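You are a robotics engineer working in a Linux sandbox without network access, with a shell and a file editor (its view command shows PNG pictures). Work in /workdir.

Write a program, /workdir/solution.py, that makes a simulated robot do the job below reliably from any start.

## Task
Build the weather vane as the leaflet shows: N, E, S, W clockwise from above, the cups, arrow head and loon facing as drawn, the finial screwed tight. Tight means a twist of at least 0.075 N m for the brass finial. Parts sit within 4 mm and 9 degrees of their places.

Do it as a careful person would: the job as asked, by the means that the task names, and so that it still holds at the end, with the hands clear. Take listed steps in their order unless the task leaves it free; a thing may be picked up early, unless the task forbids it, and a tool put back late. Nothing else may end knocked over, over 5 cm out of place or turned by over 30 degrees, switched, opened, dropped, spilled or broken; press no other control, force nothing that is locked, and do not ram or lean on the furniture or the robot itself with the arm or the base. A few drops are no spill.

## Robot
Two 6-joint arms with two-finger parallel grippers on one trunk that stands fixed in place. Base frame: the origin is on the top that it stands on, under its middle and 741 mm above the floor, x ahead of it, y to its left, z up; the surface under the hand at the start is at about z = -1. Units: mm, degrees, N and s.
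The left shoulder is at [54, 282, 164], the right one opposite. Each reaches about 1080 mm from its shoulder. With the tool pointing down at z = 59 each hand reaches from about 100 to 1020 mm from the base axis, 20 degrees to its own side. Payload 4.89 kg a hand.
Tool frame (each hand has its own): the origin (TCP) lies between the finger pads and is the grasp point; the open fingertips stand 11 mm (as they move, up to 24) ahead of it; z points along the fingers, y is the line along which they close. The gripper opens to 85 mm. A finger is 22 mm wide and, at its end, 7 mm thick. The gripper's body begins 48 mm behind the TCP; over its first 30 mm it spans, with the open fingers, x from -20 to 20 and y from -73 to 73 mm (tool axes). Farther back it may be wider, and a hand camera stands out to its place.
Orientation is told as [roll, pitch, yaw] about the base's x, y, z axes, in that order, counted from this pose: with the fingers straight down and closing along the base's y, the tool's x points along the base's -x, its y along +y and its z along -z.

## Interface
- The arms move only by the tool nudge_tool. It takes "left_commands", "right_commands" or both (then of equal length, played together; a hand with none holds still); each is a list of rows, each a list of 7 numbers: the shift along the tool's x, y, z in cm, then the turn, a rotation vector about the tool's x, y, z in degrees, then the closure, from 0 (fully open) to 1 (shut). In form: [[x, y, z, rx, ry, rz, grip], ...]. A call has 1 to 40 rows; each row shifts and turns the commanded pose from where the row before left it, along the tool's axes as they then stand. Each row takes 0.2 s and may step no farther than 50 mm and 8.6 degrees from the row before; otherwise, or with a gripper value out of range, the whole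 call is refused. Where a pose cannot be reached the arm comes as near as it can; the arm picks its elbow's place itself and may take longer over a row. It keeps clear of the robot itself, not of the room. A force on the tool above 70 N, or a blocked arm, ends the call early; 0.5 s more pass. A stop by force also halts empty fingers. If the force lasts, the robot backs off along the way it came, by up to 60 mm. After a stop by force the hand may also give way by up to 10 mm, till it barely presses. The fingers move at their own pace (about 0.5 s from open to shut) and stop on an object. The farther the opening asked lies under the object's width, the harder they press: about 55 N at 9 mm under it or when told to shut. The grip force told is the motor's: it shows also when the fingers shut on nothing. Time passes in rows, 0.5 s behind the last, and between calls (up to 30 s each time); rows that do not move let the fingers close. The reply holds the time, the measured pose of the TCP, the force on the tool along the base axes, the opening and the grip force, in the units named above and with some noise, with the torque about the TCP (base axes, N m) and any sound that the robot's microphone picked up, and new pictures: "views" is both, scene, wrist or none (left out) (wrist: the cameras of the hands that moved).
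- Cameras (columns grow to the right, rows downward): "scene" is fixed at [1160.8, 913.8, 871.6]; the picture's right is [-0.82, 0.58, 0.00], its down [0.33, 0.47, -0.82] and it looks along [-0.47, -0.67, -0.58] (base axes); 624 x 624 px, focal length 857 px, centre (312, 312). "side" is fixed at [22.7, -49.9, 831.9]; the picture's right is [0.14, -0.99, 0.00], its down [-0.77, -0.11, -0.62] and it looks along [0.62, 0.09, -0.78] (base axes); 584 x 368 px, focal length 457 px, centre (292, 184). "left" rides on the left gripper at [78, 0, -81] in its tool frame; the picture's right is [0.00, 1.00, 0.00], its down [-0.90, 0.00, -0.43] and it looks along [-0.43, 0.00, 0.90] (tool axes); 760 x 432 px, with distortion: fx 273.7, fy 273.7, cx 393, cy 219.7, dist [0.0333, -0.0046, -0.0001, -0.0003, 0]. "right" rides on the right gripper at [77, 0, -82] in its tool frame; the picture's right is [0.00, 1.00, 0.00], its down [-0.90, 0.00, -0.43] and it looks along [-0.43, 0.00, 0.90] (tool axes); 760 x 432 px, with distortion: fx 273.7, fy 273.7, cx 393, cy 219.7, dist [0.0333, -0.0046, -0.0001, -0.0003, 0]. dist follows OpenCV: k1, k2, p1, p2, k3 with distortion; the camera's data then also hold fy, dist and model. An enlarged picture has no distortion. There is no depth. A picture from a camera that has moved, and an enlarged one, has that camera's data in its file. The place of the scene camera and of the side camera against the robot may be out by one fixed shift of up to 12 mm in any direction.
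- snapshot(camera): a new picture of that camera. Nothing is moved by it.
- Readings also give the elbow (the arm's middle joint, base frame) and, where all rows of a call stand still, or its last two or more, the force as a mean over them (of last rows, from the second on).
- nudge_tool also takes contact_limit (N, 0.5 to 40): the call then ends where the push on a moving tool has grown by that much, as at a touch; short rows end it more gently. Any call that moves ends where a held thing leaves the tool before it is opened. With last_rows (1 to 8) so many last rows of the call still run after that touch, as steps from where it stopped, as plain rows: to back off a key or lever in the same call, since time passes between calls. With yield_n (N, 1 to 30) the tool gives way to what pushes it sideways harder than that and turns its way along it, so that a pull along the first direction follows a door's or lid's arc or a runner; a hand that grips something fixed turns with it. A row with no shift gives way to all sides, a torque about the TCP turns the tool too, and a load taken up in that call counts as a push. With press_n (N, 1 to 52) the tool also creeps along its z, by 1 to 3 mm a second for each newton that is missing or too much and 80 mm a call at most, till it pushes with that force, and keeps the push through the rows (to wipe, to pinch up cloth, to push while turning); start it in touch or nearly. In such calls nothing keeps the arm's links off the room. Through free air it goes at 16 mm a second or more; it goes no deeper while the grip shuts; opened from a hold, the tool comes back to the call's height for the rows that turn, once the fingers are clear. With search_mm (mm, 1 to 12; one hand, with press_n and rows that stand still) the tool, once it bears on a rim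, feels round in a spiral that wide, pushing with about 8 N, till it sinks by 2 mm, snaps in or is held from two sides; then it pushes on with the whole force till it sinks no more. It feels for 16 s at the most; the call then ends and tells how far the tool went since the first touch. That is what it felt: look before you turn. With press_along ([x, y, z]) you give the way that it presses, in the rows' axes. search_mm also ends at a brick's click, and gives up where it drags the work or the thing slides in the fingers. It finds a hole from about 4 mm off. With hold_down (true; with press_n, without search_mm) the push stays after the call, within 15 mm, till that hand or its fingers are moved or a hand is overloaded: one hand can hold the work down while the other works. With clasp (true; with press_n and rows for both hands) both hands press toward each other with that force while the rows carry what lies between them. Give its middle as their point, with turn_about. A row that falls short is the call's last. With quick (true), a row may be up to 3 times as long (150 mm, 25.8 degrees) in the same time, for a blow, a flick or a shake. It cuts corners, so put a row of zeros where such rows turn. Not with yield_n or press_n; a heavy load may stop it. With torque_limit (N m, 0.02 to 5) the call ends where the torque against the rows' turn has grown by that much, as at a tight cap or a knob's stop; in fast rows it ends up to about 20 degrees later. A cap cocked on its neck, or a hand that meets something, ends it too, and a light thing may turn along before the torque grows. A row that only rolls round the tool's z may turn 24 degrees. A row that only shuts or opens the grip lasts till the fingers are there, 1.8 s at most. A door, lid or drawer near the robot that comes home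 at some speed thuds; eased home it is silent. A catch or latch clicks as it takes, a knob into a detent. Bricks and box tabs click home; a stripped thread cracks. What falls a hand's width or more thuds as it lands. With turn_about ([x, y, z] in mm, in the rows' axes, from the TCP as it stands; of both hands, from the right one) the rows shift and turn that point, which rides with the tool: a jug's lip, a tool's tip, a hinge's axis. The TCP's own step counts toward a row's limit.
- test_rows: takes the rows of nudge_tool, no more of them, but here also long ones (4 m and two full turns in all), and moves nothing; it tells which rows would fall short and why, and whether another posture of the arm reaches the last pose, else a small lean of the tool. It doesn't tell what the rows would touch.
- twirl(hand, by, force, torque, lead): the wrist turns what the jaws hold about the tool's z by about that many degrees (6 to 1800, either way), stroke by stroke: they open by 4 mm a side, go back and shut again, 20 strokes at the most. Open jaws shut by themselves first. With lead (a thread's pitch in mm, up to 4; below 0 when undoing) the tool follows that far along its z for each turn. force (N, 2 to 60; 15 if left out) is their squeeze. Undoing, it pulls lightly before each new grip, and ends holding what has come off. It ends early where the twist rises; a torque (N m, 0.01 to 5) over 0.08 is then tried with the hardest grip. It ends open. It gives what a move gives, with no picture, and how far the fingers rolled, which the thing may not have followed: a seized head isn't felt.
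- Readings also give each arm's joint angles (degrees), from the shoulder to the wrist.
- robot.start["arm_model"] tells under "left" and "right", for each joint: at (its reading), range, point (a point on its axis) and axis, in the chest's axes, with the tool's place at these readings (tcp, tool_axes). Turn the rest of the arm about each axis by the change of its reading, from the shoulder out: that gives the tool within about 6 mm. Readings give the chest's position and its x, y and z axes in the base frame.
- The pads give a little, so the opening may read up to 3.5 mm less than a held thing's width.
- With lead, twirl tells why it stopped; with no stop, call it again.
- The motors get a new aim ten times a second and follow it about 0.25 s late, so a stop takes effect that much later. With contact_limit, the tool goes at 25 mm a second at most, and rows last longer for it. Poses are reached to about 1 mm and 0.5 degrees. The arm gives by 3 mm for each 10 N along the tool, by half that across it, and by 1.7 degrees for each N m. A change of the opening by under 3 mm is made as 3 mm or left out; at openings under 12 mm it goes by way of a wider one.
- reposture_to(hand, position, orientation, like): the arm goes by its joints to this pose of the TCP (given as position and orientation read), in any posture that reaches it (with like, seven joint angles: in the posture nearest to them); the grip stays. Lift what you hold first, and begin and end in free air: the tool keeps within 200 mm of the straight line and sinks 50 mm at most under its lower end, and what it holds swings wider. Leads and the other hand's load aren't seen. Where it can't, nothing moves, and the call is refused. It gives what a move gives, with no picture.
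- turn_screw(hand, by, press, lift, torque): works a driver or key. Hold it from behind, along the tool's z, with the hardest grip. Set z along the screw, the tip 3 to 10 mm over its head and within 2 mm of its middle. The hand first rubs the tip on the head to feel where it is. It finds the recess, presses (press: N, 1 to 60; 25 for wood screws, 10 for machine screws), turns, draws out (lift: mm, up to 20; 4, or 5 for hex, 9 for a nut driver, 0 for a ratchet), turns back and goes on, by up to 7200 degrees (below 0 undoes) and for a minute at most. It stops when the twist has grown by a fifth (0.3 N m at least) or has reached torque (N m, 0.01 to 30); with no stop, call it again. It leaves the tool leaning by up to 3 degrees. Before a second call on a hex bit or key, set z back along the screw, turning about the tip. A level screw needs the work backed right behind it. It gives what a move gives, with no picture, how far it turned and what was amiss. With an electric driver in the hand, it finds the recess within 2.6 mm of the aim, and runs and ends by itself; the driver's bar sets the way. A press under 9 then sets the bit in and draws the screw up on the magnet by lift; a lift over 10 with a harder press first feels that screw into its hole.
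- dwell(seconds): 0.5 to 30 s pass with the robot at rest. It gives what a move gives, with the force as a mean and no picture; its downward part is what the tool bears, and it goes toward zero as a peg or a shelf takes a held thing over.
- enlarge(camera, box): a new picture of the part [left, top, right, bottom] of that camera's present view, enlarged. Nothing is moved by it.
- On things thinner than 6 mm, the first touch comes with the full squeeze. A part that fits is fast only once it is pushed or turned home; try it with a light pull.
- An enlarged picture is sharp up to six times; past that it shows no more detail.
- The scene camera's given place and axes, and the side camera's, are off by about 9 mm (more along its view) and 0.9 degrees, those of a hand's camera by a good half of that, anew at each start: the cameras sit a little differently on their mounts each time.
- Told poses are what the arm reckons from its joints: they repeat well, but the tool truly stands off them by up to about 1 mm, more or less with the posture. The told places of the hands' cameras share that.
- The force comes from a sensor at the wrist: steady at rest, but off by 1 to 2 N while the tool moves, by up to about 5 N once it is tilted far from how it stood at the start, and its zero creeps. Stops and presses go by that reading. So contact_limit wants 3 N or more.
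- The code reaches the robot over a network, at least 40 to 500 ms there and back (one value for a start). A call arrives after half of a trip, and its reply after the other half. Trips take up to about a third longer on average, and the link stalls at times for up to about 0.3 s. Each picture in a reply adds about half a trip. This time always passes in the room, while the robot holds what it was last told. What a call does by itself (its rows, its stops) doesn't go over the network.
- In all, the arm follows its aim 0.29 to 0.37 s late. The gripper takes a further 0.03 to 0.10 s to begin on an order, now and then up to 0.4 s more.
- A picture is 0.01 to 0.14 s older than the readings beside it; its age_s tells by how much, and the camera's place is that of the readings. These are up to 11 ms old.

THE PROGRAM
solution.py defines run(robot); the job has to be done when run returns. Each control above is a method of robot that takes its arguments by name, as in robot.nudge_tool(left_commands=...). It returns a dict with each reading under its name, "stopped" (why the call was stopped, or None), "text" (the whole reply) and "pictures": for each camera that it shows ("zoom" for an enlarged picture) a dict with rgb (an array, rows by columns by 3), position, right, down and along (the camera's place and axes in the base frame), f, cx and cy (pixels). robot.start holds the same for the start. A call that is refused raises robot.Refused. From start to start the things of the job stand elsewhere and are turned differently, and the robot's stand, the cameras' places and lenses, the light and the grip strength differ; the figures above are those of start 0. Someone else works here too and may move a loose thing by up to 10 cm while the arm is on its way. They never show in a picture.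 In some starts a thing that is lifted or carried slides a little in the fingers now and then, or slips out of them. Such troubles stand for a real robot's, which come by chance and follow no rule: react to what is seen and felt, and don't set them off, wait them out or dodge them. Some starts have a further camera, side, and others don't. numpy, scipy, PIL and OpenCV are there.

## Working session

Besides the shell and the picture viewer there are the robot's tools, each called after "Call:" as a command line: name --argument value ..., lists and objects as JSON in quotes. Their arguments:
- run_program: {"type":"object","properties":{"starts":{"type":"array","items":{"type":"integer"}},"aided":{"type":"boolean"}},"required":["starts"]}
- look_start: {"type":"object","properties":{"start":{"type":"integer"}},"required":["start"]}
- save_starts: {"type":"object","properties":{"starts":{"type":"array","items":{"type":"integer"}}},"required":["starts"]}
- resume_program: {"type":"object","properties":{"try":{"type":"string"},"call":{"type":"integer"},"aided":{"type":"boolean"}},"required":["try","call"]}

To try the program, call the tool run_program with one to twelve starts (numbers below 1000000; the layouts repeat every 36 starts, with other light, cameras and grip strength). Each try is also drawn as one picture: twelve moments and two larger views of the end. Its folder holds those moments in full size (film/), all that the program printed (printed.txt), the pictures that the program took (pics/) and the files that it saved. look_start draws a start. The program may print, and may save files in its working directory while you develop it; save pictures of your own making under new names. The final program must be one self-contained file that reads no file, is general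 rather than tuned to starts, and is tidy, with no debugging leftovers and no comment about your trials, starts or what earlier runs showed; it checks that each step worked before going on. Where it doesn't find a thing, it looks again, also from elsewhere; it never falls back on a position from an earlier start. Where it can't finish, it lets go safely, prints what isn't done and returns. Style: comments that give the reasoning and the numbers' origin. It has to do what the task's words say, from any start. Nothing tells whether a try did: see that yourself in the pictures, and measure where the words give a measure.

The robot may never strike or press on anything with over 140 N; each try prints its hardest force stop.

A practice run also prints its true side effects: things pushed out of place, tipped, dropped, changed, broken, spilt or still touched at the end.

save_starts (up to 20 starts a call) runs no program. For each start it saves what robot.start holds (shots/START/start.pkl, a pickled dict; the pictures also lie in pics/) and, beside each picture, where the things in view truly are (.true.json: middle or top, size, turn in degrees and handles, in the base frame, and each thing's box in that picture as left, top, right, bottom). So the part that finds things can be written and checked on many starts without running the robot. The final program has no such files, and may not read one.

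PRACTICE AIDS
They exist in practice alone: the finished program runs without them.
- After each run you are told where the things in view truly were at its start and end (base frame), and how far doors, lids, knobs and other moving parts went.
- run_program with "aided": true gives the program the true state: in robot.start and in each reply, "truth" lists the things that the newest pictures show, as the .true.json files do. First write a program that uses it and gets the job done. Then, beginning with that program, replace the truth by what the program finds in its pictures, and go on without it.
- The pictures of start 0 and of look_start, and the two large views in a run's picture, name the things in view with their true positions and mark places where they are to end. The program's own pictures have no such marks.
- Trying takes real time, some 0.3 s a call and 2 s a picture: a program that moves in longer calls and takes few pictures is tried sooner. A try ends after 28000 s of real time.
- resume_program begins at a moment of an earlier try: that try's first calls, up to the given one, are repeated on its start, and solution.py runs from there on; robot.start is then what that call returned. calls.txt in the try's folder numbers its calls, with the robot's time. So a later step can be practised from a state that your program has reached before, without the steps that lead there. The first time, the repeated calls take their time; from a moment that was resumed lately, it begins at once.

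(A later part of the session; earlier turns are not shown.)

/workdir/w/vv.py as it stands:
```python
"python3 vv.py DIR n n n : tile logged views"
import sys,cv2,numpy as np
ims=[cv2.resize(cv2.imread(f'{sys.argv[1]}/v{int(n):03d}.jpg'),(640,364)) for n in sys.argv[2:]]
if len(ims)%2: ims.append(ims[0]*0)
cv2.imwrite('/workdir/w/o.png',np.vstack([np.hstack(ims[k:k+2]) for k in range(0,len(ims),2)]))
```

Call:
run_program --starts '[267,236,237,238,239,240,241,242,243,244,245,246]'

```text
start 267: the program ran to its end; ended at 1458 s after 833 calls; force stops 0; side effects: none; picture: runs/032_start267/film.png
truly, at the start (base frame, mm): weather vane foot middle [455.0, 146.0, 119.0], turned 100.0 degrees; copper rain skirt middle [654.0, -112.0, 13.0], turned 100.0 degrees; large copper ball middle [638.0, -24.0, 22.0], turned 100.0 degrees; compass cross middle [452.0, -57.0, 10.0], turned 145.0 degrees; mast sleeve middle [577.0, -106.0, 28.0], turned 100.0 degrees; cup rotor middle [377.0, 345.0, 14.0], turned 100.0 degrees; small copper ball middle [488.0, 355.0, 16.0], turned 100.0 degrees; brass thrust ring middle [472.0, 443.0, 15.0], turned 100.0 degrees; vane bar middle [612.0, 175.0, 14.0], turned 100.0 degrees; north letter middle [524.0, -232.0, 30.0], turned 100.0 degrees; east letter middle [681.0, -203.0, 30.0], turned 100.0 degrees; south letter middle [602.0, -218.0, 30.0], turned 100.0 degrees; west letter middle [445.0, -246.0, 30.0], turned 100.0 degrees; wind cup middle [310.0, 515.0, 31.0], turned 100.0 degrees; wind cup middle [383.0, 528.0, 31.0], turned 100.0 degrees; wind cup middle [457.0, 542.0, 31.0], turned 100.0 degrees
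truly, at the end (base frame, mm): weather vane foot middle [455.0, 146.0, 119.0], turned 100.0 degrees; copper rain skirt middle [455.0, 146.0, 34.0], turned 77.0 degrees; large copper ball middle [455.0, 146.0, 63.0], turned 122.0 degrees; compass cross middle [455.0, 146.0, 89.0], turned 101.0 degrees; mast sleeve middle [455.0, 146.0, 121.0], turned 106.0 degrees; cup rotor middle [468.0, 148.0, 157.0], turned 100.0 degrees; small copper ball middle [455.0, 145.0, 181.0], turned 77.0 degrees; brass thrust ring middle [455.0, 146.0, 198.0], turned 51.0 degrees; vane bar middle [455.0, 146.0, 213.0], turned 100.0 degrees; north letter middle [377.0, 131.0, 110.0], turned -169.0 degrees; east letter middle [441.0, 225.0, 110.0], turned 100.0 degrees; south letter middle [533.0, 161.0, 110.0], turned 12.0 degrees; west letter middle [470.0, 68.0, 110.0], turned -80.0 degrees; wind cup middle [418.0, 193.0, 174.0], turned 130.0 degrees; wind cup middle [432.0, 91.0, 174.0], turned -110.0 degrees; wind cup middle [514.0, 154.0, 174.0], turned 10.0 degrees
The finial is tight, at 0.17 N m.
The weather vane is built.

start 236: the program ran to its end; ended at 1891 s after 1027 calls; force stops 0; side effects: none; picture: runs/032_start236/film.png
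truly, at the start (base frame, mm): weather vane foot middle [495.0, -4.0, 119.0], turned 84.0 degrees; copper rain skirt middle [611.0, -297.0, 16.0], turned 84.0 degrees; large copper ball middle [620.0, -211.0, 25.0], turned 84.0 degrees; compass cross middle [437.0, -192.0, 13.0], turned 129.0 degrees; mast sleeve middle [541.0, -271.0, 30.0], turned 84.0 degrees; cup rotor middle [476.0, 201.0, 17.0], turned 84.0 degrees; small copper ball middle [582.0, 180.0, 19.0], turned 84.0 degrees; brass thrust ring middle [591.0, 267.0, 18.0], turned 84.0 degrees; vane bar middle [649.0, -20.0, 17.0], turned 84.0 degrees; north letter middle [457.0, -374.0, 33.0], turned 84.0 degrees; east letter middle [611.0, -389.0, 33.0], turned 84.0 degrees; south letter middle [534.0, -382.0, 33.0], turned 84.0 degrees; west letter middle [381.0, -366.0, 33.0], turned 84.0 degrees; wind cup middle [459.0, 377.0, 33.0], turned 84.0 degrees; wind cup middle [531.0, 370.0, 33.0], turned 84.0 degrees; wind cup middle [603.0, 362.0, 33.0], turned 84.0 degrees
truly, at the end (base frame, mm): weather vane foot middle [496.0, -4.0, 119.0], turned 84.0 degrees; copper rain skirt middle [496.0, -4.0, 37.0], turned 77.0 degrees; large copper ball middle [496.0, -4.0, 65.0], turned 105.0 degrees; compass cross middle [496.0, -5.0, 90.0], turned 84.0 degrees; mast sleeve middle [496.0, -5.0, 121.0], turned 89.0 degrees; cup rotor middle [509.0, -6.0, 155.0], turned 85.0 degrees; small copper ball middle [495.0, -5.0, 178.0], turned 90.0 degrees; brass thrust ring middle [495.0, -4.0, 195.0], turned 1.0 degrees; vane bar middle [495.0, -4.0, 209.0], turned -94.0 degrees; north letter middle [419.0, 4.0, 110.0], turned 174.0 degrees; east letter middle [504.0, 72.0, 110.0], turned 84.0 degrees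; south letter middle [572.0, -13.0, 110.0], turned -6.0 degrees; west letter middle [488.0, -82.0, 110.0], turned -96.0 degrees; wind cup middle [461.0, -51.0, 172.0], turned -125.0 degrees; wind cup middle [553.0, -12.0, 172.0], turned -5.0 degrees; wind cup middle [473.0, 49.0, 172.0], turned 115.0 degrees
Trying again, since the left arm was stopped: stopped in row 29 (left hand): the held thing left the tool; the commanded pose is now the measured one.
Trying again, since the left arm was stopped: stopped in row 15 (left hand): the held thing left the tool; the commanded pose is now the measured one.
Trying again, since the left arm was stopped: stopped in row 8 (left hand): the held thing left the tool; the commanded pose is now the measured one.
The finial is tight, at 0.17 N m.
The weather vane is built.

start 237: the program ran to its end; ended at 1551 s after 536 calls; force stops 0; side effects: none; picture: runs/032_start237/film.png
truly, at the start (base frame, mm): weather vane foot middle [482.0, -44.0, 119.0], turned 79.0 degrees; copper rain skirt middle [568.0, -344.0, 17.0], turned 79.0 degrees; large copper ball middle [585.0, -260.0, 25.0], turned 79.0 degrees; compass cross middle [407.0, -224.0, 14.0], turned 124.0 degrees; mast sleeve middle [502.0, -311.0, 31.0], turned 79.0 degrees; cup rotor middle [483.0, 162.0, 17.0], turned 79.0 degrees; small copper ball middle [586.0, 131.0, 19.0], turned 79.0 degrees; brass thrust ring middle [603.0, 216.0, 18.0], turned 79.0 degrees; vane bar middle [633.0, -74.0, 17.0], turned 79.0 degrees; north letter middle [409.0, -405.0, 34.0], turned 79.0 degrees; east letter middle [560.0, -436.0, 34.0], turned 79.0 degrees; south letter middle [485.0, -420.0, 34.0], turned 79.0 degrees; west letter middle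 [334.0, -390.0, 34.0], turned 79.0 degrees; wind cup middle [483.0, 338.0, 34.0], turned 79.0 degrees; wind cup middle [554.0, 323.0, 34.0], turned 79.0 degrees; wind cup middle [624.0, 309.0, 34.0], turned 79.0 degrees
truly, at the end (base frame, mm): weather vane foot middle [483.0, -44.0, 119.0], turned 79.0 degrees; copper rain skirt middle [483.0, -44.0, 38.0], turned 71.0 degrees; large copper ball middle [483.0, -44.0, 65.0], turned 105.0 degrees; compass cross middle [482.0, -43.0, 94.0], turned 76.0 degrees; mast sleeve middle [502.0, -311.0, 31.0], turned 79.0 degrees; cup rotor middle [483.0, 162.0, 17.0], turned 79.0 degrees; small copper ball middle [586.0, 131.0, 19.0], turned 79.0 degrees; brass thrust ring middle [603.0, 216.0, 18.0], turned 79.0 degrees; vane bar middle [633.0, -74.0, 17.0], turned 79.0 degrees; north letter middle [405.0, -22.0, 98.0], turned 169.0 degrees; east letter middle [496.0, 36.0, 96.0], turned 76.0 degrees; south letter middle [485.0, -420.0, 34.0], turned 79.0 degrees; west letter middle [334.0, -390.0, 34.0], turned 79.0 degrees; wind cup middle [483.0, 338.0, 34.0], turned 79.0 degrees; wind cup middle [554.0, 323.0, 34.0], turned 79.0 degrees; wind cup middle [624.0, 309.0, 34.0], turned 79.0 degrees
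Trying again, since the E isn't at its place.
Stopped, since the E is not to be seen.
Not fitted: E, S, W, sleeve, rotor, cup, cup, cup, small ball, ring, bar, loon, arrow, finial.

start 238: the program ran to its end; ended at 1899 s after 928 calls; force stops 0; side effects: none; picture: runs/032_start238/film.png
truly, at the start (base frame, mm): weather vane foot middle [494.0, -9.0, 112.0], turned 87.0 degrees; copper rain skirt middle [622.0, -291.0, 11.0], turned 87.0 degrees; large copper ball middle [626.0, -206.0, 19.0], turned 87.0 degrees; compass cross middle [446.0, -197.0, 8.0], turned 132.0 degrees; mast sleeve middle [552.0, -269.0, 25.0], turned 87.0 degrees; cup rotor middle [466.0, 192.0, 12.0], turned 87.0 degrees; small copper ball middle [571.0, 177.0, 13.0], turned 87.0 degrees; brass thrust ring middle [576.0, 262.0, 13.0], turned 87.0 degrees; vane bar middle [646.0, -17.0, 12.0], turned 87.0 degrees; north letter middle [475.0, -374.0, 28.0], turned 87.0 degrees; east letter middle [626.0, -382.0, 28.0], turned 87.0 degrees; south letter middle [550.0, -378.0, 28.0], turned 87.0 degrees; west letter middle [399.0, -370.0, 28.0], turned 87.0 degrees; wind cup middle [441.0, 364.0, 28.0], turned 87.0 degrees; wind cup middle [512.0, 360.0, 28.0], turned 87.0 degrees; wind cup middle [583.0, 356.0, 28.0], turned 87.0 degrees
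truly, at the end (base frame, mm): weather vane foot middle [493.0, -8.0, 112.0], turned 87.0 degrees; copper rain skirt middle [493.0, -9.0, 31.0], turned 63.0 degrees; large copper ball middle [493.0, -9.0, 59.0], turned 118.0 degrees; compass cross middle [494.0, -9.0, 83.0], turned 88.0 degrees; mast sleeve middle [494.0, -9.0, 114.0], turned 94.0 degrees; cup rotor middle [506.0, -9.0, 148.0], turned 87.0 degrees; small copper ball middle [494.0, -9.0, 170.0], turned 100.0 degrees; brass thrust ring middle [494.0, -9.0, 187.0], turned 78.0 degrees; vane bar middle [493.0, -8.0, 201.0], turned -93.0 degrees; north letter middle [418.0, -6.0, 103.0], turned 178.0 degrees; east letter middle [496.0, 68.0, 103.0], turned 88.0 degrees; south letter middle [569.0, -11.0, 103.0], turned -2.0 degrees; west letter middle [491.0, -84.0, 103.0], turned -92.0 degrees; wind cup middle [470.0, 43.0, 164.0], turned 117.0 degrees; wind cup middle [461.0, -55.0, 164.0], turned -123.0 degrees; wind cup middle [551.0, -14.0, 164.0], turned -3.0 degrees
Trying again, since the right arm was stopped: stopped in row 8 (right hand): the held thing left the tool; the commanded pose is now the measured one.
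The finial is tight, at 0.17 N m.
The weather vane is built.

start 239: the program ran to its end; ended at 1970 s after 970 calls; force stops 0; side effects: none; picture: runs/032_start239/film.png
truly, at the start (base frame, mm): weather vane foot middle [497.0, 59.0, 122.0], turned 92.0 degrees; copper rain skirt middle [654.0, -224.0, 17.0], turned 92.0 degrees; large copper ball middle [651.0, -135.0, 25.0], turned 92.0 degrees; compass cross middle [463.0, -140.0, 14.0], turned 137.0 degrees; mast sleeve middle [579.0, -206.0, 31.0], turned 92.0 degrees; cup rotor middle [450.0, 266.0, 18.0], turned 92.0 degrees; small copper ball middle [561.0, 259.0, 19.0], turned 92.0 degrees; brass thrust ring middle [558.0, 348.0, 19.0], turned 92.0 degrees; vane bar middle [655.0, 63.0, 18.0], turned 92.0 degrees; north letter middle [508.0, -322.0, 34.0], turned 92.0 degrees; east letter middle [666.0, -317.0, 34.0], turned 92.0 degrees; south letter middle [587.0, -320.0, 34.0], turned 92.0 degrees; west letter middle [429.0, -324.0, 34.0], turned 92.0 degrees; wind cup middle [410.0, 443.0, 34.0], turned 92.0 degrees; wind cup middle [484.0, 445.0, 34.0], turned 92.0 degrees; wind cup middle [558.0, 447.0, 34.0], turned 92.0 degrees
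truly, at the end (base frame, mm): weather vane foot middle [499.0, 59.0, 122.0], turned 91.0 degrees; copper rain skirt middle [500.0, 59.0, 38.0], turned 71.0 degrees; large copper ball middle [500.0, 58.0, 67.0], turned 105.0 degrees; compass cross middle [499.0, 58.0, 92.0], turned 92.0 degrees; mast sleeve middle [500.0, 58.0, 124.0], turned 174.0 degrees; cup rotor middle [513.0, 58.0, 160.0], turned 91.0 degrees; small copper ball middle [499.0, 58.0, 183.0], turned 71.0 degrees; brass thrust ring middle [499.0, 58.0, 201.0], turned 63.0 degrees; vane bar middle [499.0, 59.0, 215.0], turned 91.0 degrees; north letter middle [420.0, 56.0, 113.0], turned 179.0 degrees; east letter middle [497.0, 137.0, 113.0], turned 92.0 degrees; south letter middle [578.0, 61.0, 113.0], turned 3.0 degrees; west letter middle [502.0, -20.0, 113.0], turned -88.0 degrees; wind cup middle [471.0, 110.0, 177.0], turned 121.0 degrees; wind cup middle [469.0, 7.0, 177.0], turned -119.0 degrees; wind cup middle [559.0, 57.0, 177.0], turned 3.0 degrees
Trying again, since the S has slid too far in the fingers.
Trying again, since the S has slid too far in the fingers.
Trying again, since the right arm was stopped: stopped in row 7 (right hand): the held thing left the tool; the commanded pose is now the measured one.
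Trying again, since the right arm fell short.
Trying again, since the left arm was stopped: stopped in row 4 (left hand): the held thing left the tool; the commanded pose is now the measured one.
The finial is tight, at 0.17 N m.
The weather vane is built.

start 240: the program ran to its end; ended at 2195 s after 699 calls; force stops 0; side effects: none; picture: runs/032_start240/film.png
truly, at the start (base frame, mm): weather vane foot middle [517.0, 116.0, 116.0], turned 97.0 degrees; copper rain skirt middle [695.0, -145.0, 13.0], turned 97.0 degrees; large copper ball middle [685.0, -58.0, 22.0], turned 97.0 degrees; compass cross middle [502.0, -81.0, 10.0], turned 142.0 degrees; mast sleeve middle [621.0, -134.0, 27.0], turned 97.0 degrees; cup rotor middle [453.0, 313.0, 14.0], turned 97.0 degrees; small copper ball middle [561.0, 317.0, 16.0], turned 97.0 degrees; brass thrust ring middle [551.0, 403.0, 15.0], turned 97.0 degrees; vane bar middle [671.0, 135.0, 14.0], turned 97.0 degrees; north letter middle [562.0, -254.0, 30.0], turned 97.0 degrees; east letter middle [716.0, -235.0, 30.0], turned 97.0 degrees; south letter middle [639.0, -244.0, 30.0], turned 97.0 degrees; west letter middle [485.0, -263.0, 30.0], turned 97.0 degrees; wind cup middle [397.0, 482.0, 30.0], turned 97.0 degrees; wind cup middle [469.0, 491.0, 30.0], turned 97.0 degrees; wind cup middle [541.0, 499.0, 30.0], turned 97.0 degrees
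truly, at the end (base frame, mm): weather vane foot middle [625.0, 77.0, 116.0], turned 164.0 degrees; copper rain skirt middle [625.0, 78.0, 34.0], turned 140.0 degrees; large copper ball middle [625.0, 78.0, 62.0], turned -168.0 degrees; compass cross middle [625.0, 76.0, 90.0], turned 164.0 degrees; mast sleeve middle [621.0, -134.0, 27.0], turned 97.0 degrees; cup rotor middle [453.0, 313.0, 14.0], turned 97.0 degrees; small copper ball middle [561.0, 317.0, 16.0], turned 97.0 degrees; brass thrust ring middle [551.0, 403.0, 15.0], turned 97.0 degrees; vane bar middle [688.0, 146.0, 14.0], turned 148.0 degrees; north letter middle [603.0, -1.0, 92.0], turned -106.0 degrees; east letter middle [716.0, -235.0, 30.0], turned 97.0 degrees; south letter middle [639.0, -244.0, 30.0], turned 97.0 degrees; west letter middle [485.0, -263.0, 30.0], turned 97.0 degrees; wind cup middle [397.0, 482.0, 30.0], turned 97.0 degrees; wind cup middle [469.0, 491.0, 30.0], turned 97.0 degrees; wind cup middle [541.0, 500.0, 30.0], turned 97.0 degrees
Trying again, since the N isn't at its place.
Trying again, since the right arm fell short.
Trying again, since the right arm fell short.
Stopped, since the N is not to be seen.
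Not fitted: N, E, S, W, sleeve, rotor, cup, cup, cup, small ball, ring, bar, loon, arrow, finial.

start 241: the program ran to its end; ended at 1594 s after 846 calls; force stops 0; side effects: none; picture: runs/032_start241/film.png
truly, at the start (base frame, mm): weather vane foot middle [468.0, 139.0, 114.0], turned 99.0 degrees; copper rain skirt middle [653.0, -116.0, 11.0], turned 99.0 degrees; large copper ball middle [640.0, -30.0, 20.0], turned 99.0 degrees; compass cross middle [458.0, -58.0, 8.0], turned 144.0 degrees; mast sleeve middle [578.0, -108.0, 25.0], turned 99.0 degrees; cup rotor middle [398.0, 334.0, 12.0], turned 99.0 degrees; small copper ball middle [506.0, 341.0, 14.0], turned 99.0 degrees; brass thrust ring middle [493.0, 427.0, 13.0], turned 99.0 degrees; vane bar middle [621.0, 162.0, 12.0], turned 99.0 degrees; north letter middle [523.0, -229.0, 28.0], turned 99.0 degrees; east letter middle [676.0, -206.0, 28.0], turned 99.0 degrees; south letter middle [599.0, -217.0, 28.0], turned 99.0 degrees; west letter middle [446.0, -240.0, 28.0], turned 99.0 degrees; wind cup middle [337.0, 501.0, 28.0], turned 99.0 degrees; wind cup middle [409.0, 512.0, 28.0], turned 99.0 degrees; wind cup middle [481.0, 523.0, 28.0], turned 99.0 degrees
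truly, at the end (base frame, mm): weather vane foot middle [468.0, 139.0, 114.0], turned 98.0 degrees; copper rain skirt middle [468.0, 139.0, 32.0], turned 78.0 degrees; large copper ball middle [468.0, 139.0, 60.0], turned 117.0 degrees; compass cross middle [468.0, 139.0, 85.0], turned 98.0 degrees; mast sleeve middle [468.0, 138.0, 116.0], turned 104.0 degrees; cup rotor middle [481.0, 140.0, 151.0], turned 99.0 degrees; small copper ball middle [467.0, 138.0, 174.0], turned 70.0 degrees; brass thrust ring middle [468.0, 138.0, 191.0], turned 62.0 degrees; vane bar middle [468.0, 139.0, 206.0], turned -82.0 degrees; north letter middle [392.0, 127.0, 106.0], turned -172.0 degrees; east letter middle [457.0, 215.0, 106.0], turned 98.0 degrees; south letter middle [544.0, 150.0, 106.0], turned 8.0 degrees; west letter middle [479.0, 62.0, 106.0], turned -82.0 degrees; wind cup middle [434.0, 185.0, 168.0], turned 129.0 degrees; wind cup middle [445.0, 85.0, 168.0], turned -111.0 degrees; wind cup middle [526.0, 145.0, 168.0], turned 10.0 degrees
The finial is tight, at 0.13 N m.
The weather vane is built.

start 242: the program ran to its end; ended at 1629 s after 954 calls; force stops 0; side effects: none; picture: runs/032_start242/film.png
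truly, at the start (base frame, mm): weather vane foot middle [511.0, -5.0, 123.0], turned 83.0 degrees; copper rain skirt middle [623.0, -311.0, 17.0], turned 83.0 degrees; large copper ball middle [634.0, -222.0, 26.0], turned 83.0 degrees; compass cross middle [446.0, -198.0, 14.0], turned 128.0 degrees; mast sleeve middle [551.0, -282.0, 32.0], turned 83.0 degrees; cup rotor middle [496.0, 208.0, 18.0], turned 83.0 degrees; small copper ball middle [605.0, 184.0, 20.0], turned 83.0 degrees; brass thrust ring middle [617.0, 273.0, 19.0], turned 83.0 degrees; vane bar middle [669.0, -25.0, 18.0], turned 83.0 degrees; north letter middle [463.0, -387.0, 35.0], turned 83.0 degrees; east letter middle [621.0, -407.0, 35.0], turned 83.0 degrees; south letter middle [542.0, -397.0, 35.0], turned 83.0 degrees; west letter middle [383.0, -376.0, 35.0], turned 83.0 degrees; wind cup middle [483.0, 391.0, 35.0], turned 83.0 degrees; wind cup middle [557.0, 381.0, 35.0], turned 83.0 degrees; wind cup middle [631.0, 372.0, 35.0], turned 83.0 degrees
truly, at the end (base frame, mm): weather vane foot middle [506.0, -21.0, 123.0], turned 85.0 degrees; copper rain skirt middle [506.0, -21.0, 39.0], turned 77.0 degrees; large copper ball middle [506.0, -21.0, 68.0], turned 109.0 degrees; compass cross middle [505.0, -22.0, 94.0], turned 86.0 degrees; mast sleeve middle [506.0, -21.0, 126.0], turned 89.0 degrees; cup rotor middle [519.0, -22.0, 162.0], turned 85.0 degrees; small copper ball middle [505.0, -22.0, 186.0], turned 168.0 degrees; brass thrust ring middle [506.0, -21.0, 202.0], turned 68.0 degrees; vane bar middle [505.0, -21.0, 217.0], turned 86.0 degrees; north letter middle [426.0, -15.0, 115.0], turned 176.0 degrees; east letter middle [512.0, 58.0, 115.0], turned 86.0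 degrees; south letter middle [585.0, -28.0, 115.0], turned -5.0 degrees; west letter middle [499.0, -101.0, 115.0], turned -94.0 degrees; wind cup middle [482.0, 34.0, 179.0], turned 115.0 degrees; wind cup middle [565.0, -29.0, 179.0], turned -5.0 degrees; wind cup middle [469.0, -69.0, 179.0], turned -125.0 degrees
Trying again, since the right arm was stopped: stopped in row 4 (right hand): the held thing left the tool; the commanded pose is now the measured one.
Trying again, since the left arm was stopped: stopped in row 7 (left hand): the held thing left the tool; the commanded pose is now the measured one.
The finial is tight, at 0.18 N m.
The weather vane is built.

start 243: the program ran to its end; ended at 1513 s after 882 calls; force stops 0; side effects: none; picture: runs/032_start243/film.png
truly, at the start (base frame, mm): weather vane foot middle [504.0, -10.0, 111.0], turned 83.0 degrees; copper rain skirt middle [610.0, -298.0, 12.0], turned 83.0 degrees; large copper ball middle [620.0, -214.0, 20.0], turned 83.0 degrees; compass cross middle [444.0, -192.0, 9.0], turned 128.0 degrees; mast sleeve middle [543.0, -270.0, 26.0], turned 83.0 degrees; cup rotor middle [490.0, 190.0, 13.0], turned 83.0 degrees; small copper ball middle [592.0, 167.0, 15.0], turned 83.0 degrees; brass thrust ring middle [603.0, 251.0, 14.0], turned 83.0 degrees; vane bar middle [653.0, -29.0, 13.0], turned 83.0 degrees; north letter middle [459.0, -369.0, 29.0], turned 83.0 degrees; east letter middle [608.0, -387.0, 29.0], turned 83.0 degrees; south letter middle [534.0, -378.0, 29.0], turned 83.0 degrees; west letter middle [385.0, -359.0, 29.0], turned 83.0 degrees; wind cup middle [477.0, 361.0, 29.0], turned 83.0 degrees; wind cup middle [547.0, 353.0, 29.0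], turned 83.0 degrees; wind cup middle [617.0, 344.0, 29.0], turned 83.0 degrees
truly, at the end (base frame, mm): weather vane foot middle [504.0, -10.0, 111.0], turned 83.0 degrees; copper rain skirt middle [505.0, -11.0, 32.0], turned 76.0 degrees; large copper ball middle [504.0, -10.0, 60.0], turned 102.0 degrees; compass cross middle [504.0, -10.0, 84.0], turned 82.0 degrees; mast sleeve middle [505.0, -10.0, 114.0], turned 90.0 degrees; cup rotor middle [517.0, -12.0, 148.0], turned 82.0 degrees; small copper ball middle [504.0, -10.0, 170.0], turned 94.0 degrees; brass thrust ring middle [505.0, -10.0, 186.0], turned 39.0 degrees; vane bar middle [505.0, -10.0, 200.0], turned 84.0 degrees; north letter middle [430.0, 0.0, 103.0], turned 172.0 degrees; east letter middle [515.0, 64.0, 103.0], turned 82.0 degrees; south letter middle [578.0, -21.0, 103.0], turned -9.0 degrees; west letter middle [494.0, -84.0, 103.0], turned 85.0 degrees; wind cup middle [468.0, -53.0, 164.0], turned -128.0 degrees; wind cup middle [485.0, 43.0, 164.0], turned 112.0 degrees; wind cup middle [560.0, -20.0, 164.0], turned -8.0 degrees
The finial is tight, at 0.16 N m.
The weather vane is built.

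start 244: the program ran to its end; ended at 1392 s after 819 calls; force stops 0; side effects: none; picture: runs/032_start244/film.png
truly, at the start (base frame, mm): weather vane foot middle [483.0, 89.0, 116.0], turned 94.0 degrees; copper rain skirt middle [652.0, -187.0, 11.0], turned 94.0 degrees; large copper ball middle [645.0, -98.0, 20.0], turned 94.0 degrees; compass cross middle [458.0, -111.0, 8.0], turned 139.0 degrees; mast sleeve middle [576.0, -172.0, 26.0], turned 94.0 degrees; cup rotor middle [427.0, 293.0, 12.0], turned 94.0 degrees; small copper ball middle [538.0, 291.0, 14.0], turned 94.0 degrees; brass thrust ring middle [532.0, 380.0, 13.0], turned 94.0 degrees; vane bar middle [641.0, 100.0, 12.0], turned 94.0 degrees; north letter middle [510.0, -291.0, 29.0], turned 94.0 degrees; east letter middle [668.0, -280.0, 29.0], turned 94.0 degrees; south letter middle [589.0, -286.0, 29.0], turned 94.0 degrees; west letter middle [431.0, -297.0, 29.0], turned 94.0 degrees; wind cup middle [379.0, 469.0, 29.0], turned 94.0 degrees; wind cup middle [453.0, 474.0, 29.0], turned 94.0 degrees; wind cup middle [527.0, 479.0, 29.0], turned 94.0 degrees
truly, at the end (base frame, mm): weather vane foot middle [483.0, 89.0, 116.0], turned 94.0 degrees; copper rain skirt middle [483.0, 89.0, 33.0], turned 72.0 degrees; large copper ball middle [483.0, 89.0, 62.0], turned 112.0 degrees; compass cross middle [483.0, 88.0, 87.0], turned 93.0 degrees; mast sleeve middle [482.0, 88.0, 119.0], turned 111.0 degrees; cup rotor middle [496.0, 89.0, 155.0], turned 94.0 degrees; small copper ball middle [483.0, 88.0, 178.0], turned 66.0 degrees; brass thrust ring middle [483.0, 88.0, 196.0], turned 70.0 degrees; vane bar middle [483.0, 89.0, 210.0], turned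 -85.0 degrees; north letter middle [404.0, 83.0, 108.0], turned -177.0 degrees; east letter middle [478.0, 167.0, 108.0], turned 93.0 degrees; south letter middle [561.0, 94.0, 108.0], turned 4.0 degrees; west letter middle [488.0, 10.0, 108.0], turned -86.0 degrees; wind cup middle [542.0, 90.0, 171.0], turned 4.0 degrees; wind cup middle [451.0, 139.0, 171.0], turned 125.0 degrees; wind cup middle [455.0, 36.0, 171.0], turned -115.0 degrees
The finial is tight, at 0.20 N m.
The weather vane is built.

start 245: the program ran to its end; ended at 1473 s after 878 calls; force stops 0; side effects: none; picture: runs/032_start245/film.png
truly, at the start (base frame, mm): weather vane foot middle [511.0, 85.0, 112.0], turned 92.0 degrees; copper rain skirt middle [661.0, -179.0, 13.0], turned 92.0 degrees; large copper ball middle [658.0, -96.0, 21.0], turned 92.0 degrees; compass cross middle [481.0, -102.0, 10.0], turned 137.0 degrees; mast sleeve middle [590.0, -163.0, 27.0], turned 92.0 degrees; cup rotor middle [465.0, 279.0, 14.0], turned 92.0 degrees; small copper ball middle [570.0, 274.0, 16.0], turned 92.0 degrees; brass thrust ring middle [567.0, 358.0, 15.0], turned 92.0 degrees; vane bar middle [660.0, 91.0, 14.0], turned 92.0 degrees; north letter middle [525.0, -273.0, 30.0], turned 92.0 degrees; east letter middle [674.0, -268.0, 30.0], turned 92.0 degrees; south letter middle [599.0, -270.0, 30.0], turned 92.0 degrees; west letter middle [450.0, -276.0, 30.0], turned 92.0 degrees; wind cup middle [426.0, 446.0, 30.0], turned 92.0 degrees; wind cup middle [495.0, 448.0, 30.0], turned 92.0 degrees; wind cup middle [565.0, 451.0, 30.0], turned 92.0 degrees
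truly, at the end (base frame, mm): weather vane foot middle [514.0, 84.0, 112.0], turned 91.0 degrees; copper rain skirt middle [515.0, 84.0, 33.0], turned 74.0 degrees; large copper ball middle [514.0, 84.0, 61.0], turned 109.0 degrees; compass cross middle [514.0, 84.0, 85.0], turned 91.0 degrees; mast sleeve middle [515.0, 84.0, 115.0], turned 100.0 degrees; cup rotor middle [526.0, 84.0, 148.0], turned 90.0 degrees; small copper ball middle [515.0, 84.0, 170.0], turned 94.0 degrees; brass thrust ring middle [514.0, 84.0, 186.0], turned -156.0 degrees; vane bar middle [514.0, 84.0, 200.0], turned -89.0 degrees; north letter middle [440.0, 83.0, 104.0], turned -178.0 degrees; east letter middle [513.0, 158.0, 104.0], turned 91.0 degrees; south letter middle [589.0, 85.0, 104.0], turned 1.0 degrees; west letter middle [515.0, 10.0, 104.0], turned -89.0 degrees; wind cup middle [485.0, 37.0, 164.0], turned -119.0 degrees; wind cup middle [488.0, 133.0, 164.0], turned 120.0 degrees; wind cup middle [570.0, 82.0, 164.0], turned 0.0 degrees
Trying again, since the cross caught 6 mm over its place.
Trying again, since the left arm was stopped: stopped in row 4 (left hand): the held thing left the tool; the commanded pose is now the measured one.
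The finial is tight, at 0.19 N m.
The weather vane is built.

start 246: the program ran to its end; ended at 1452 s after 877 calls; force stops 0; side effects: none; picture: runs/032_start246/film.png
truly, at the start (base frame, mm): weather vane foot middle [485.0, 8.0, 111.0], turned 80.0 degrees; copper rain skirt middle [577.0, -286.0, 11.0], turned 80.0 degrees; large copper ball middle [592.0, -202.0, 19.0], turned 80.0 degrees; compass cross middle [415.0, -171.0, 8.0], turned 125.0 degrees; mast sleeve middle [510.0, -255.0, 25.0], turned 80.0 degrees; cup rotor middle [480.0, 210.0, 12.0], turned 80.0 degrees; small copper ball middle [582.0, 182.0, 14.0], turned 80.0 degrees; brass thrust ring middle [597.0, 266.0, 13.0], turned 80.0 degrees; vane bar middle [633.0, -18.0, 12.0], turned 80.0 degrees; north letter middle [422.0, -350.0, 28.0], turned 80.0 degrees; east letter middle [571.0, -376.0, 28.0], turned 80.0 degrees; south letter middle [496.0, -363.0, 28.0], turned 80.0 degrees; west letter middle [348.0, -337.0, 28.0], turned 80.0 degrees; wind cup middle [476.0, 383.0, 28.0], turned 80.0 degrees; wind cup middle [546.0, 371.0, 28.0], turned 80.0 degrees; wind cup middle [616.0, 359.0, 28.0], turned 80.0 degrees
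truly, at the end (base frame, mm): weather vane foot middle [484.0, 8.0, 111.0], turned 80.0 degrees; copper rain skirt middle [484.0, 8.0, 32.0], turned 71.0 degrees; large copper ball middle [484.0, 8.0, 59.0], turned 98.0 degrees; compass cross middle [485.0, 9.0, 84.0], turned 80.0 degrees; mast sleeve middle [485.0, 9.0, 114.0], turned 112.0 degrees; cup rotor middle [497.0, 6.0, 148.0], turned 80.0 degrees; small copper ball middle [484.0, 9.0, 170.0], turned 48.0 degrees; brass thrust ring middle [484.0, 9.0, 186.0], turned 73.0 degrees; vane bar middle [484.0, 9.0, 200.0], turned -99.0 degrees; north letter middle [411.0, 22.0, 103.0], turned 170.0 degrees; east letter middle [498.0, 83.0, 103.0], turned 80.0 degrees; south letter middle [559.0, -4.0, 103.0], turned -10.0 degrees; west letter middle [472.0, -66.0, 103.0], turned -101.0 degrees; wind cup middle [446.0, -34.0, 164.0], turned -130.0 degrees; wind cup middle [540.0, -4.0, 164.0], turned -10.0 degrees; wind cup middle [467.0, 62.0, 164.0], turned 111.0 degrees
The finial is tight, at 0.16 N m.
The weather vane is built.
```

```bash
cd /workdir && awk '/^plan cross/{f=1} f' runs/032_start237/log.txt | head -60 | cut -c1-170; echo ======; awk '/^plan cross/{f=1} f' runs/032_start240/log.txt | head -75 | cut -c1-170
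```

```text
plan cross right tilts 50.00 50.00 cam 0.77 width 43.14 pinch [-7.0, 0.0, 17.46]
  close 0.94 (-0.1 0.4 0.0 |0.0 -0.0 0.2) #26
  shut 43.20 43.14 (0.4 0.0 -0.4 |-0.1 -0.1 -0.2) [0.0, 0.7, -1.7]
  track foot 0.92 (-0.0 -0.1 0.0 |0.0 0.0 -0.2) #27
  held 0.90 (0.4 0.2 0.1 |-0.0 0.2 0.2) 43.20 #28
  side 0.69 0.88 #29
  free 0.89 0.89 (1.0 0.1 -0.4 |-0.4 0.2 -0.0)
  free 0.89 0.89 (1.1 0.2 -0.4 |-0.3 0.0 -0.0)
  down 140.01 (0.6 0.3 140.5 |-0.1 -0.1 -0.1) [-1.7, -0.1, -0.5] 43.20
  down 5 (0.7 -0.4 6.3 |0.2 -0.2 0.1) [-5.9, 1.1, 3.2] 43.20
   stop: touch
  down -1.50 (0.4 -0.4 0.2 |0.2 -0.2 -0.0) [-2.1, -0.2, 0.3] 43.20
  track cross 0.94 (0.0 -0.1 1.1 |0.3 -0.2 -0.1) #30
== call 196 t 392.90 cpu 128.34 wall 917.87
plan N right tilts 0.41 0.41 cam -0.01 width 5.73 pinch [-0.0, 0.0, 11.3]
  close 0.95 (0.3 -0.6 -0.0 |0.0 0.0 0.0) #31
  shut 5.80 5.73 (-0.4 0.0 -0.1 |-0.1 0.3 0.0) [-0.3, 0.2, 0.0]
  track foot 0.91 (0.2 -0.1 0.0 |0.0 0.0 0.1) #32
  track cross 0.88 (-0.3 -0.0 -0.6 |-1.8 0.2 -0.1) #33
  held 0.92 (0.1 0.5 -0.0 |0.0 0.2 -1.0) 5.80 #34
  side 0.43 0.87 #35
  free 0.89 0.86 (0.2 -0.0 -0.3 |0.2 0.2 1.0)
  free 0.89 0.87 (0.2 -0.0 -0.2 |0.2 0.6 1.2)
  down 5.93 (-0.4 -0.7 6.3 |-0.3 -0.1 0.1) [-1.6, 0.0, 0.9] 5.80
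  down -1.50 (-0.8 -0.1 -1.8 |-0.3 -0.0 0.1) [-0.5, 0.0, 0.4] 5.80
  track cross 0.81 (0.4 -0.7 1.2 |-2.5 -1.6 0.4) #36
  track N 0.68 (-2.0 -0.7 -0.1 |0.9 1.3 1.0) #37
== call 224 t 430.30 cpu 132.99 wall 989.44
plan E right tilts 0.32 4.18 cam -0.00 width 5.73 pinch [-0.0, 0.0, 11.3]
  close 0.93 (0.1 -0.3 0.0 |0.0 -0.0 0.0) #38
  shut 5.80 5.73 (0.8 -0.4 0.0 |0.1 0.3 0.1) [0.0, -0.2, 0.5]
  track foot 0.93 (0.4 -0.5 0.0 |0.0 0.0 -0.0) #39
  track cross 0.88 (-0.0 0.6 0.1 |-5.6 -0.8 -0.4) #40
  held 0.85 (0.3 -0.1 0.2 |0.2 -0.1 -0.1) 5.80 #41
  side 0.51 0.64 #42
  free 0.74 0.84 (1.5 -0.1 -2.0 |0.5 -0.1 0.6) !! slid #43
  free 0.84 0.85 (1.9 -0.1 -2.1 |0.5 -1.1 0.6)
  down 5.93 (0.5 -1.0 5.6 |-0.1 0.2 -0.2) [-0.4, 0.1, 0.5] 5.80
  down -1.50 (0.8 0.1 -1.0 |-0.1 0.2 -0.2) [0.1, 0.7, 1.5] 5.80
  track cross 0.78 (-0.3 -0.3 0.3 |-0.5 1.2 0.1) #44
  track E 0.62 (1.6 0.9 0.1 |2.8 -1.6 4.5) #45
  track E 0.30 (-0.7 -0.4 -0.1 |-1.1 3.9 0.7) #46
  track E 0.46 (1.0 2.9 0.4 |6.0 2.7 0.5) #47
  track E 0.40 (-0.5 -0.4 -0.0 |-1.5 3.3 0.6) #48
!! the E isn't at its place
== call 265 t 490.40 cpu 138.59 wall 1082.14
  seek [[109.0, -49.0]] #49
  seek [[-70.0, 48.0] [122.0, 59.0]] #50
  seek [[92.0, -7.0]] #51
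  seek [] #52
  seek [] #53
  seek [] #54
  seek [] #55
  seek [] #56
  seek [] #57
  seek [[-442.0, 248.0] [-460.0, 260.0] [-512.0, 293.0]] #58
  seek [[89.0, 27.0]] #59
  seek [] #60
  seek [] #61
  seek [] #62
======
plan cross right tilts 50.00 50.00 cam 0.77 width 43.48 pinch [-7.0, 0.0, 17.4]
  close 0.94 (-0.2 -0.7 -0.0 |-0.0 0.0 0.0) #30
  shut 43.70 43.48 (0.2 0.0 -0.6 |0.1 0.1 0.1) [1.2, -0.8, 4.3]
  track foot 0.92 (-1.2 -1.9 -0.0 |-0.0 -0.0 -0.2) #31
  held 0.90 (-0.3 -0.1 -0.1 |-0.1 -0.0 0.2) 43.70 #32
  side 0.66 0.94 #33
  free 0.92 0.92 (-0.7 -0.0 0.5 |0.3 -0.0 0.5)
  free 0.92 0.92 (-0.8 -0.1 0.5 |0.1 0.3 0.5)
  down 141.18 (-0.3 0.0 141.5 |-0.4 0.1 0.1) [1.5, -0.9, 1.2] 43.70
  down 5 (-0.2 -0.2 6.4 |-0.3 0.0 0.0) [1.5, -1.2, 1.8] 43.70
  down -1.50 (-0.3 -0.4 0.1 |-0.2 0.0 0.1) [0.2, -1.0, 7.7] 43.70
  track cross 0.94 (-0.2 -0.4 0.5 |0.1 -0.1 0.1) #34
== call 189 t 394.30 cpu 192.04 wall 1090.34
plan N right tilts 0.09 0.16 cam -0.00 width 5.77 pinch [-0.0, 0.0, 11.3]
  close 0.89 (-0.1 -0.2 0.0 |0.0 -0.0 0.0) #35
  shut 5.50 5.77 (0.2 0.0 -0.5 |0.2 0.1 0.1) [0.3, 0.6, 1.2]
  track foot 0.88 (0.1 0.6 -0.0 |-0.0 -0.0 0.1) #36
  track cross 0.88 (-0.1 0.2 -0.2 |-0.8 0.2 -0.1) #37
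  held 0.87 (0.3 -0.2 0.1 |0.1 0.2 1.1) 5.50 #38
  side 0.38 0.77 #39
  free 0.82 0.83 (0.7 -0.2 -0.3 |0.2 0.2 1.1)
  free 0.82 0.83 (0.7 -0.3 -0.2 |0.3 0.6 1.2)
  down 6.02 (-0.3 0.9 6.5 |0.1 -0.1 0.3) [0.5, -0.2, 0.6] 5.50
  down -1.50 (0.1 0.7 -1.0 |0.1 -0.1 0.3) [1.2, -0.2, 0.6] 5.50
  track cross 0.83 (0.0 -0.7 0.8 |-1.5 -1.6 0.3) #40
  track N 0.54 (0.7 -0.6 -0.0 |1.9 -1.9 -0.3) #41
  track N 0.52 (0.0 -1.1 -0.0 |1.6 -0.8 -3.9) #42
  track N 0.36 (-1.6 1.1 -0.0 |1.8 6.1 0.3) #43
  track N 0.36 (-2.0 -2.3 -0.2 |-0.7 3.7 -0.3) #44
!! the N isn't at its place
== call 226 t 443.10 cpu 196.67 wall 1161.45
  seek [] #45
  seek [[-66.0, -34.0] [44.0, 124.0]] #46
  identify N [0.00 0.55] (-83.0 -24.3 75.8 |1.9 -3.7 131.6) #47
  identify N [0.00 0.55] (-83.0 -24.3 75.8 |1.9 -3.7 131.6) #48
  identify N [0.00 0.55 0.00] (-83.0 -24.3 75.8 |1.9 -3.7 131.6) #49
  identify N [0.00 0.55 0.00] (-83.0 -24.3 75.8 |1.9 -3.7 131.6) #50
  seek [] #51
  seek [] #52
  track foot 0.32 (-24.9 -64.0 -0.0 |0.0 0.0 32.1) #53
  track foot 0.74 (-38.9 -83.1 -0.0 |0.0 -0.0 40.7) #54
  track bar 0.39 (1.1 -1.0 0.0 |0.0 0.0 2.5) #55
  track bar 0.37 (1.8 -0.8 -0.0 |0.0 0.0 2.3) #56
  track bar 0.28 (1.7 -0.7 0.0 |-0.0 0.0 1.4) #57
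  track bar 0.37 (1.3 -0.3 0.0 |-0.0 0.0 0.6) #58
!! gone bar
  seek [[-43.0, -178.0] [-110.0, -60.0] [6.0, -38.0] [-36.0, -6.0]] #59
  identify N [0.00 0.00 0.00 0.00 0.00 0.58] (-21.1 -10.0 15.6 |35.4 -53.3 106.3) #60
  identify N [0.00 0.00 0.00 0.00 0.00 0.58] (-21.1 -10.0 15.6 |35.4 -53.3 106.3) #61
  identify N [0.00 0.00 0.00 0.00 0.00 0.58] (-97.3 -46.8 16.5 |35.9 -36.6 -161.4) #62
  identify N [0.00 0.00 0.00 0.00 0.00 0.58] (-97.3 -46.8 16.5 |35.9 -36.6 -161.4) #63
  identify bar [0.93 0.00] (2.1 -164.0 -0.7 |-0.9 -0.3 18.0) #64
  identify bar [0.93 0.00] (2.1 -164.0 -0.7 |-0.9 -0.3 18.0) #65
  seek [[41.0, -88.0] [5.0, -39.0] [-34.0, -6.0]] #66
  seek [] #67
  seek [] #68
  seek [] #69
  seek [] #70
  seek [[-34.0, -7.0]] #71
  seek [] #72
  seek [[-108.0, -103.0] [-68.0, -20.0] [-61.0, 35.0]] #73
  track bar 0.32 (-0.3 -3.1 -0.0 |0.0 -0.1 4.1) #74
  track bar 0.17 (-0.1 -1.7 -0.0 |0.0 -0.0 0.9) #75
!! the right arm fell short
== call 383 t 995.80 cpu 907.00 wall 2824.09
!! the right arm fell short
== call 386 t 1003.90 cpu 907.19 wall 2860.00
  seek [[-72.0, -34.0]] #76
  seek [[6.0, -44.0]] #77
  seek [] #78
  seek [] #79
  track foot 0.74 (-20.4 -5.4 -0.0 |0.0 0.0 26.4) #80
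  track bar 0.15 (1.5 2.3 0.0 |-0.0 0.0 -0.6) #81
  track bar 0.17 (0.3 2.1 0.0 |-0.0 0.0 -1.9) #82
  track bar 0.18 (-1.3 0.2 0.0 |0.0 -0.0 0.6) #83
```

```bash
cd /workdir/w && python3 vv.py ../runs/032_start240 34 37 40 41 47 49 && cp o.png o1.png && python3 vv.py ../runs/032_start237 30 36 40 44 45 47
```

```text
(no output)
```

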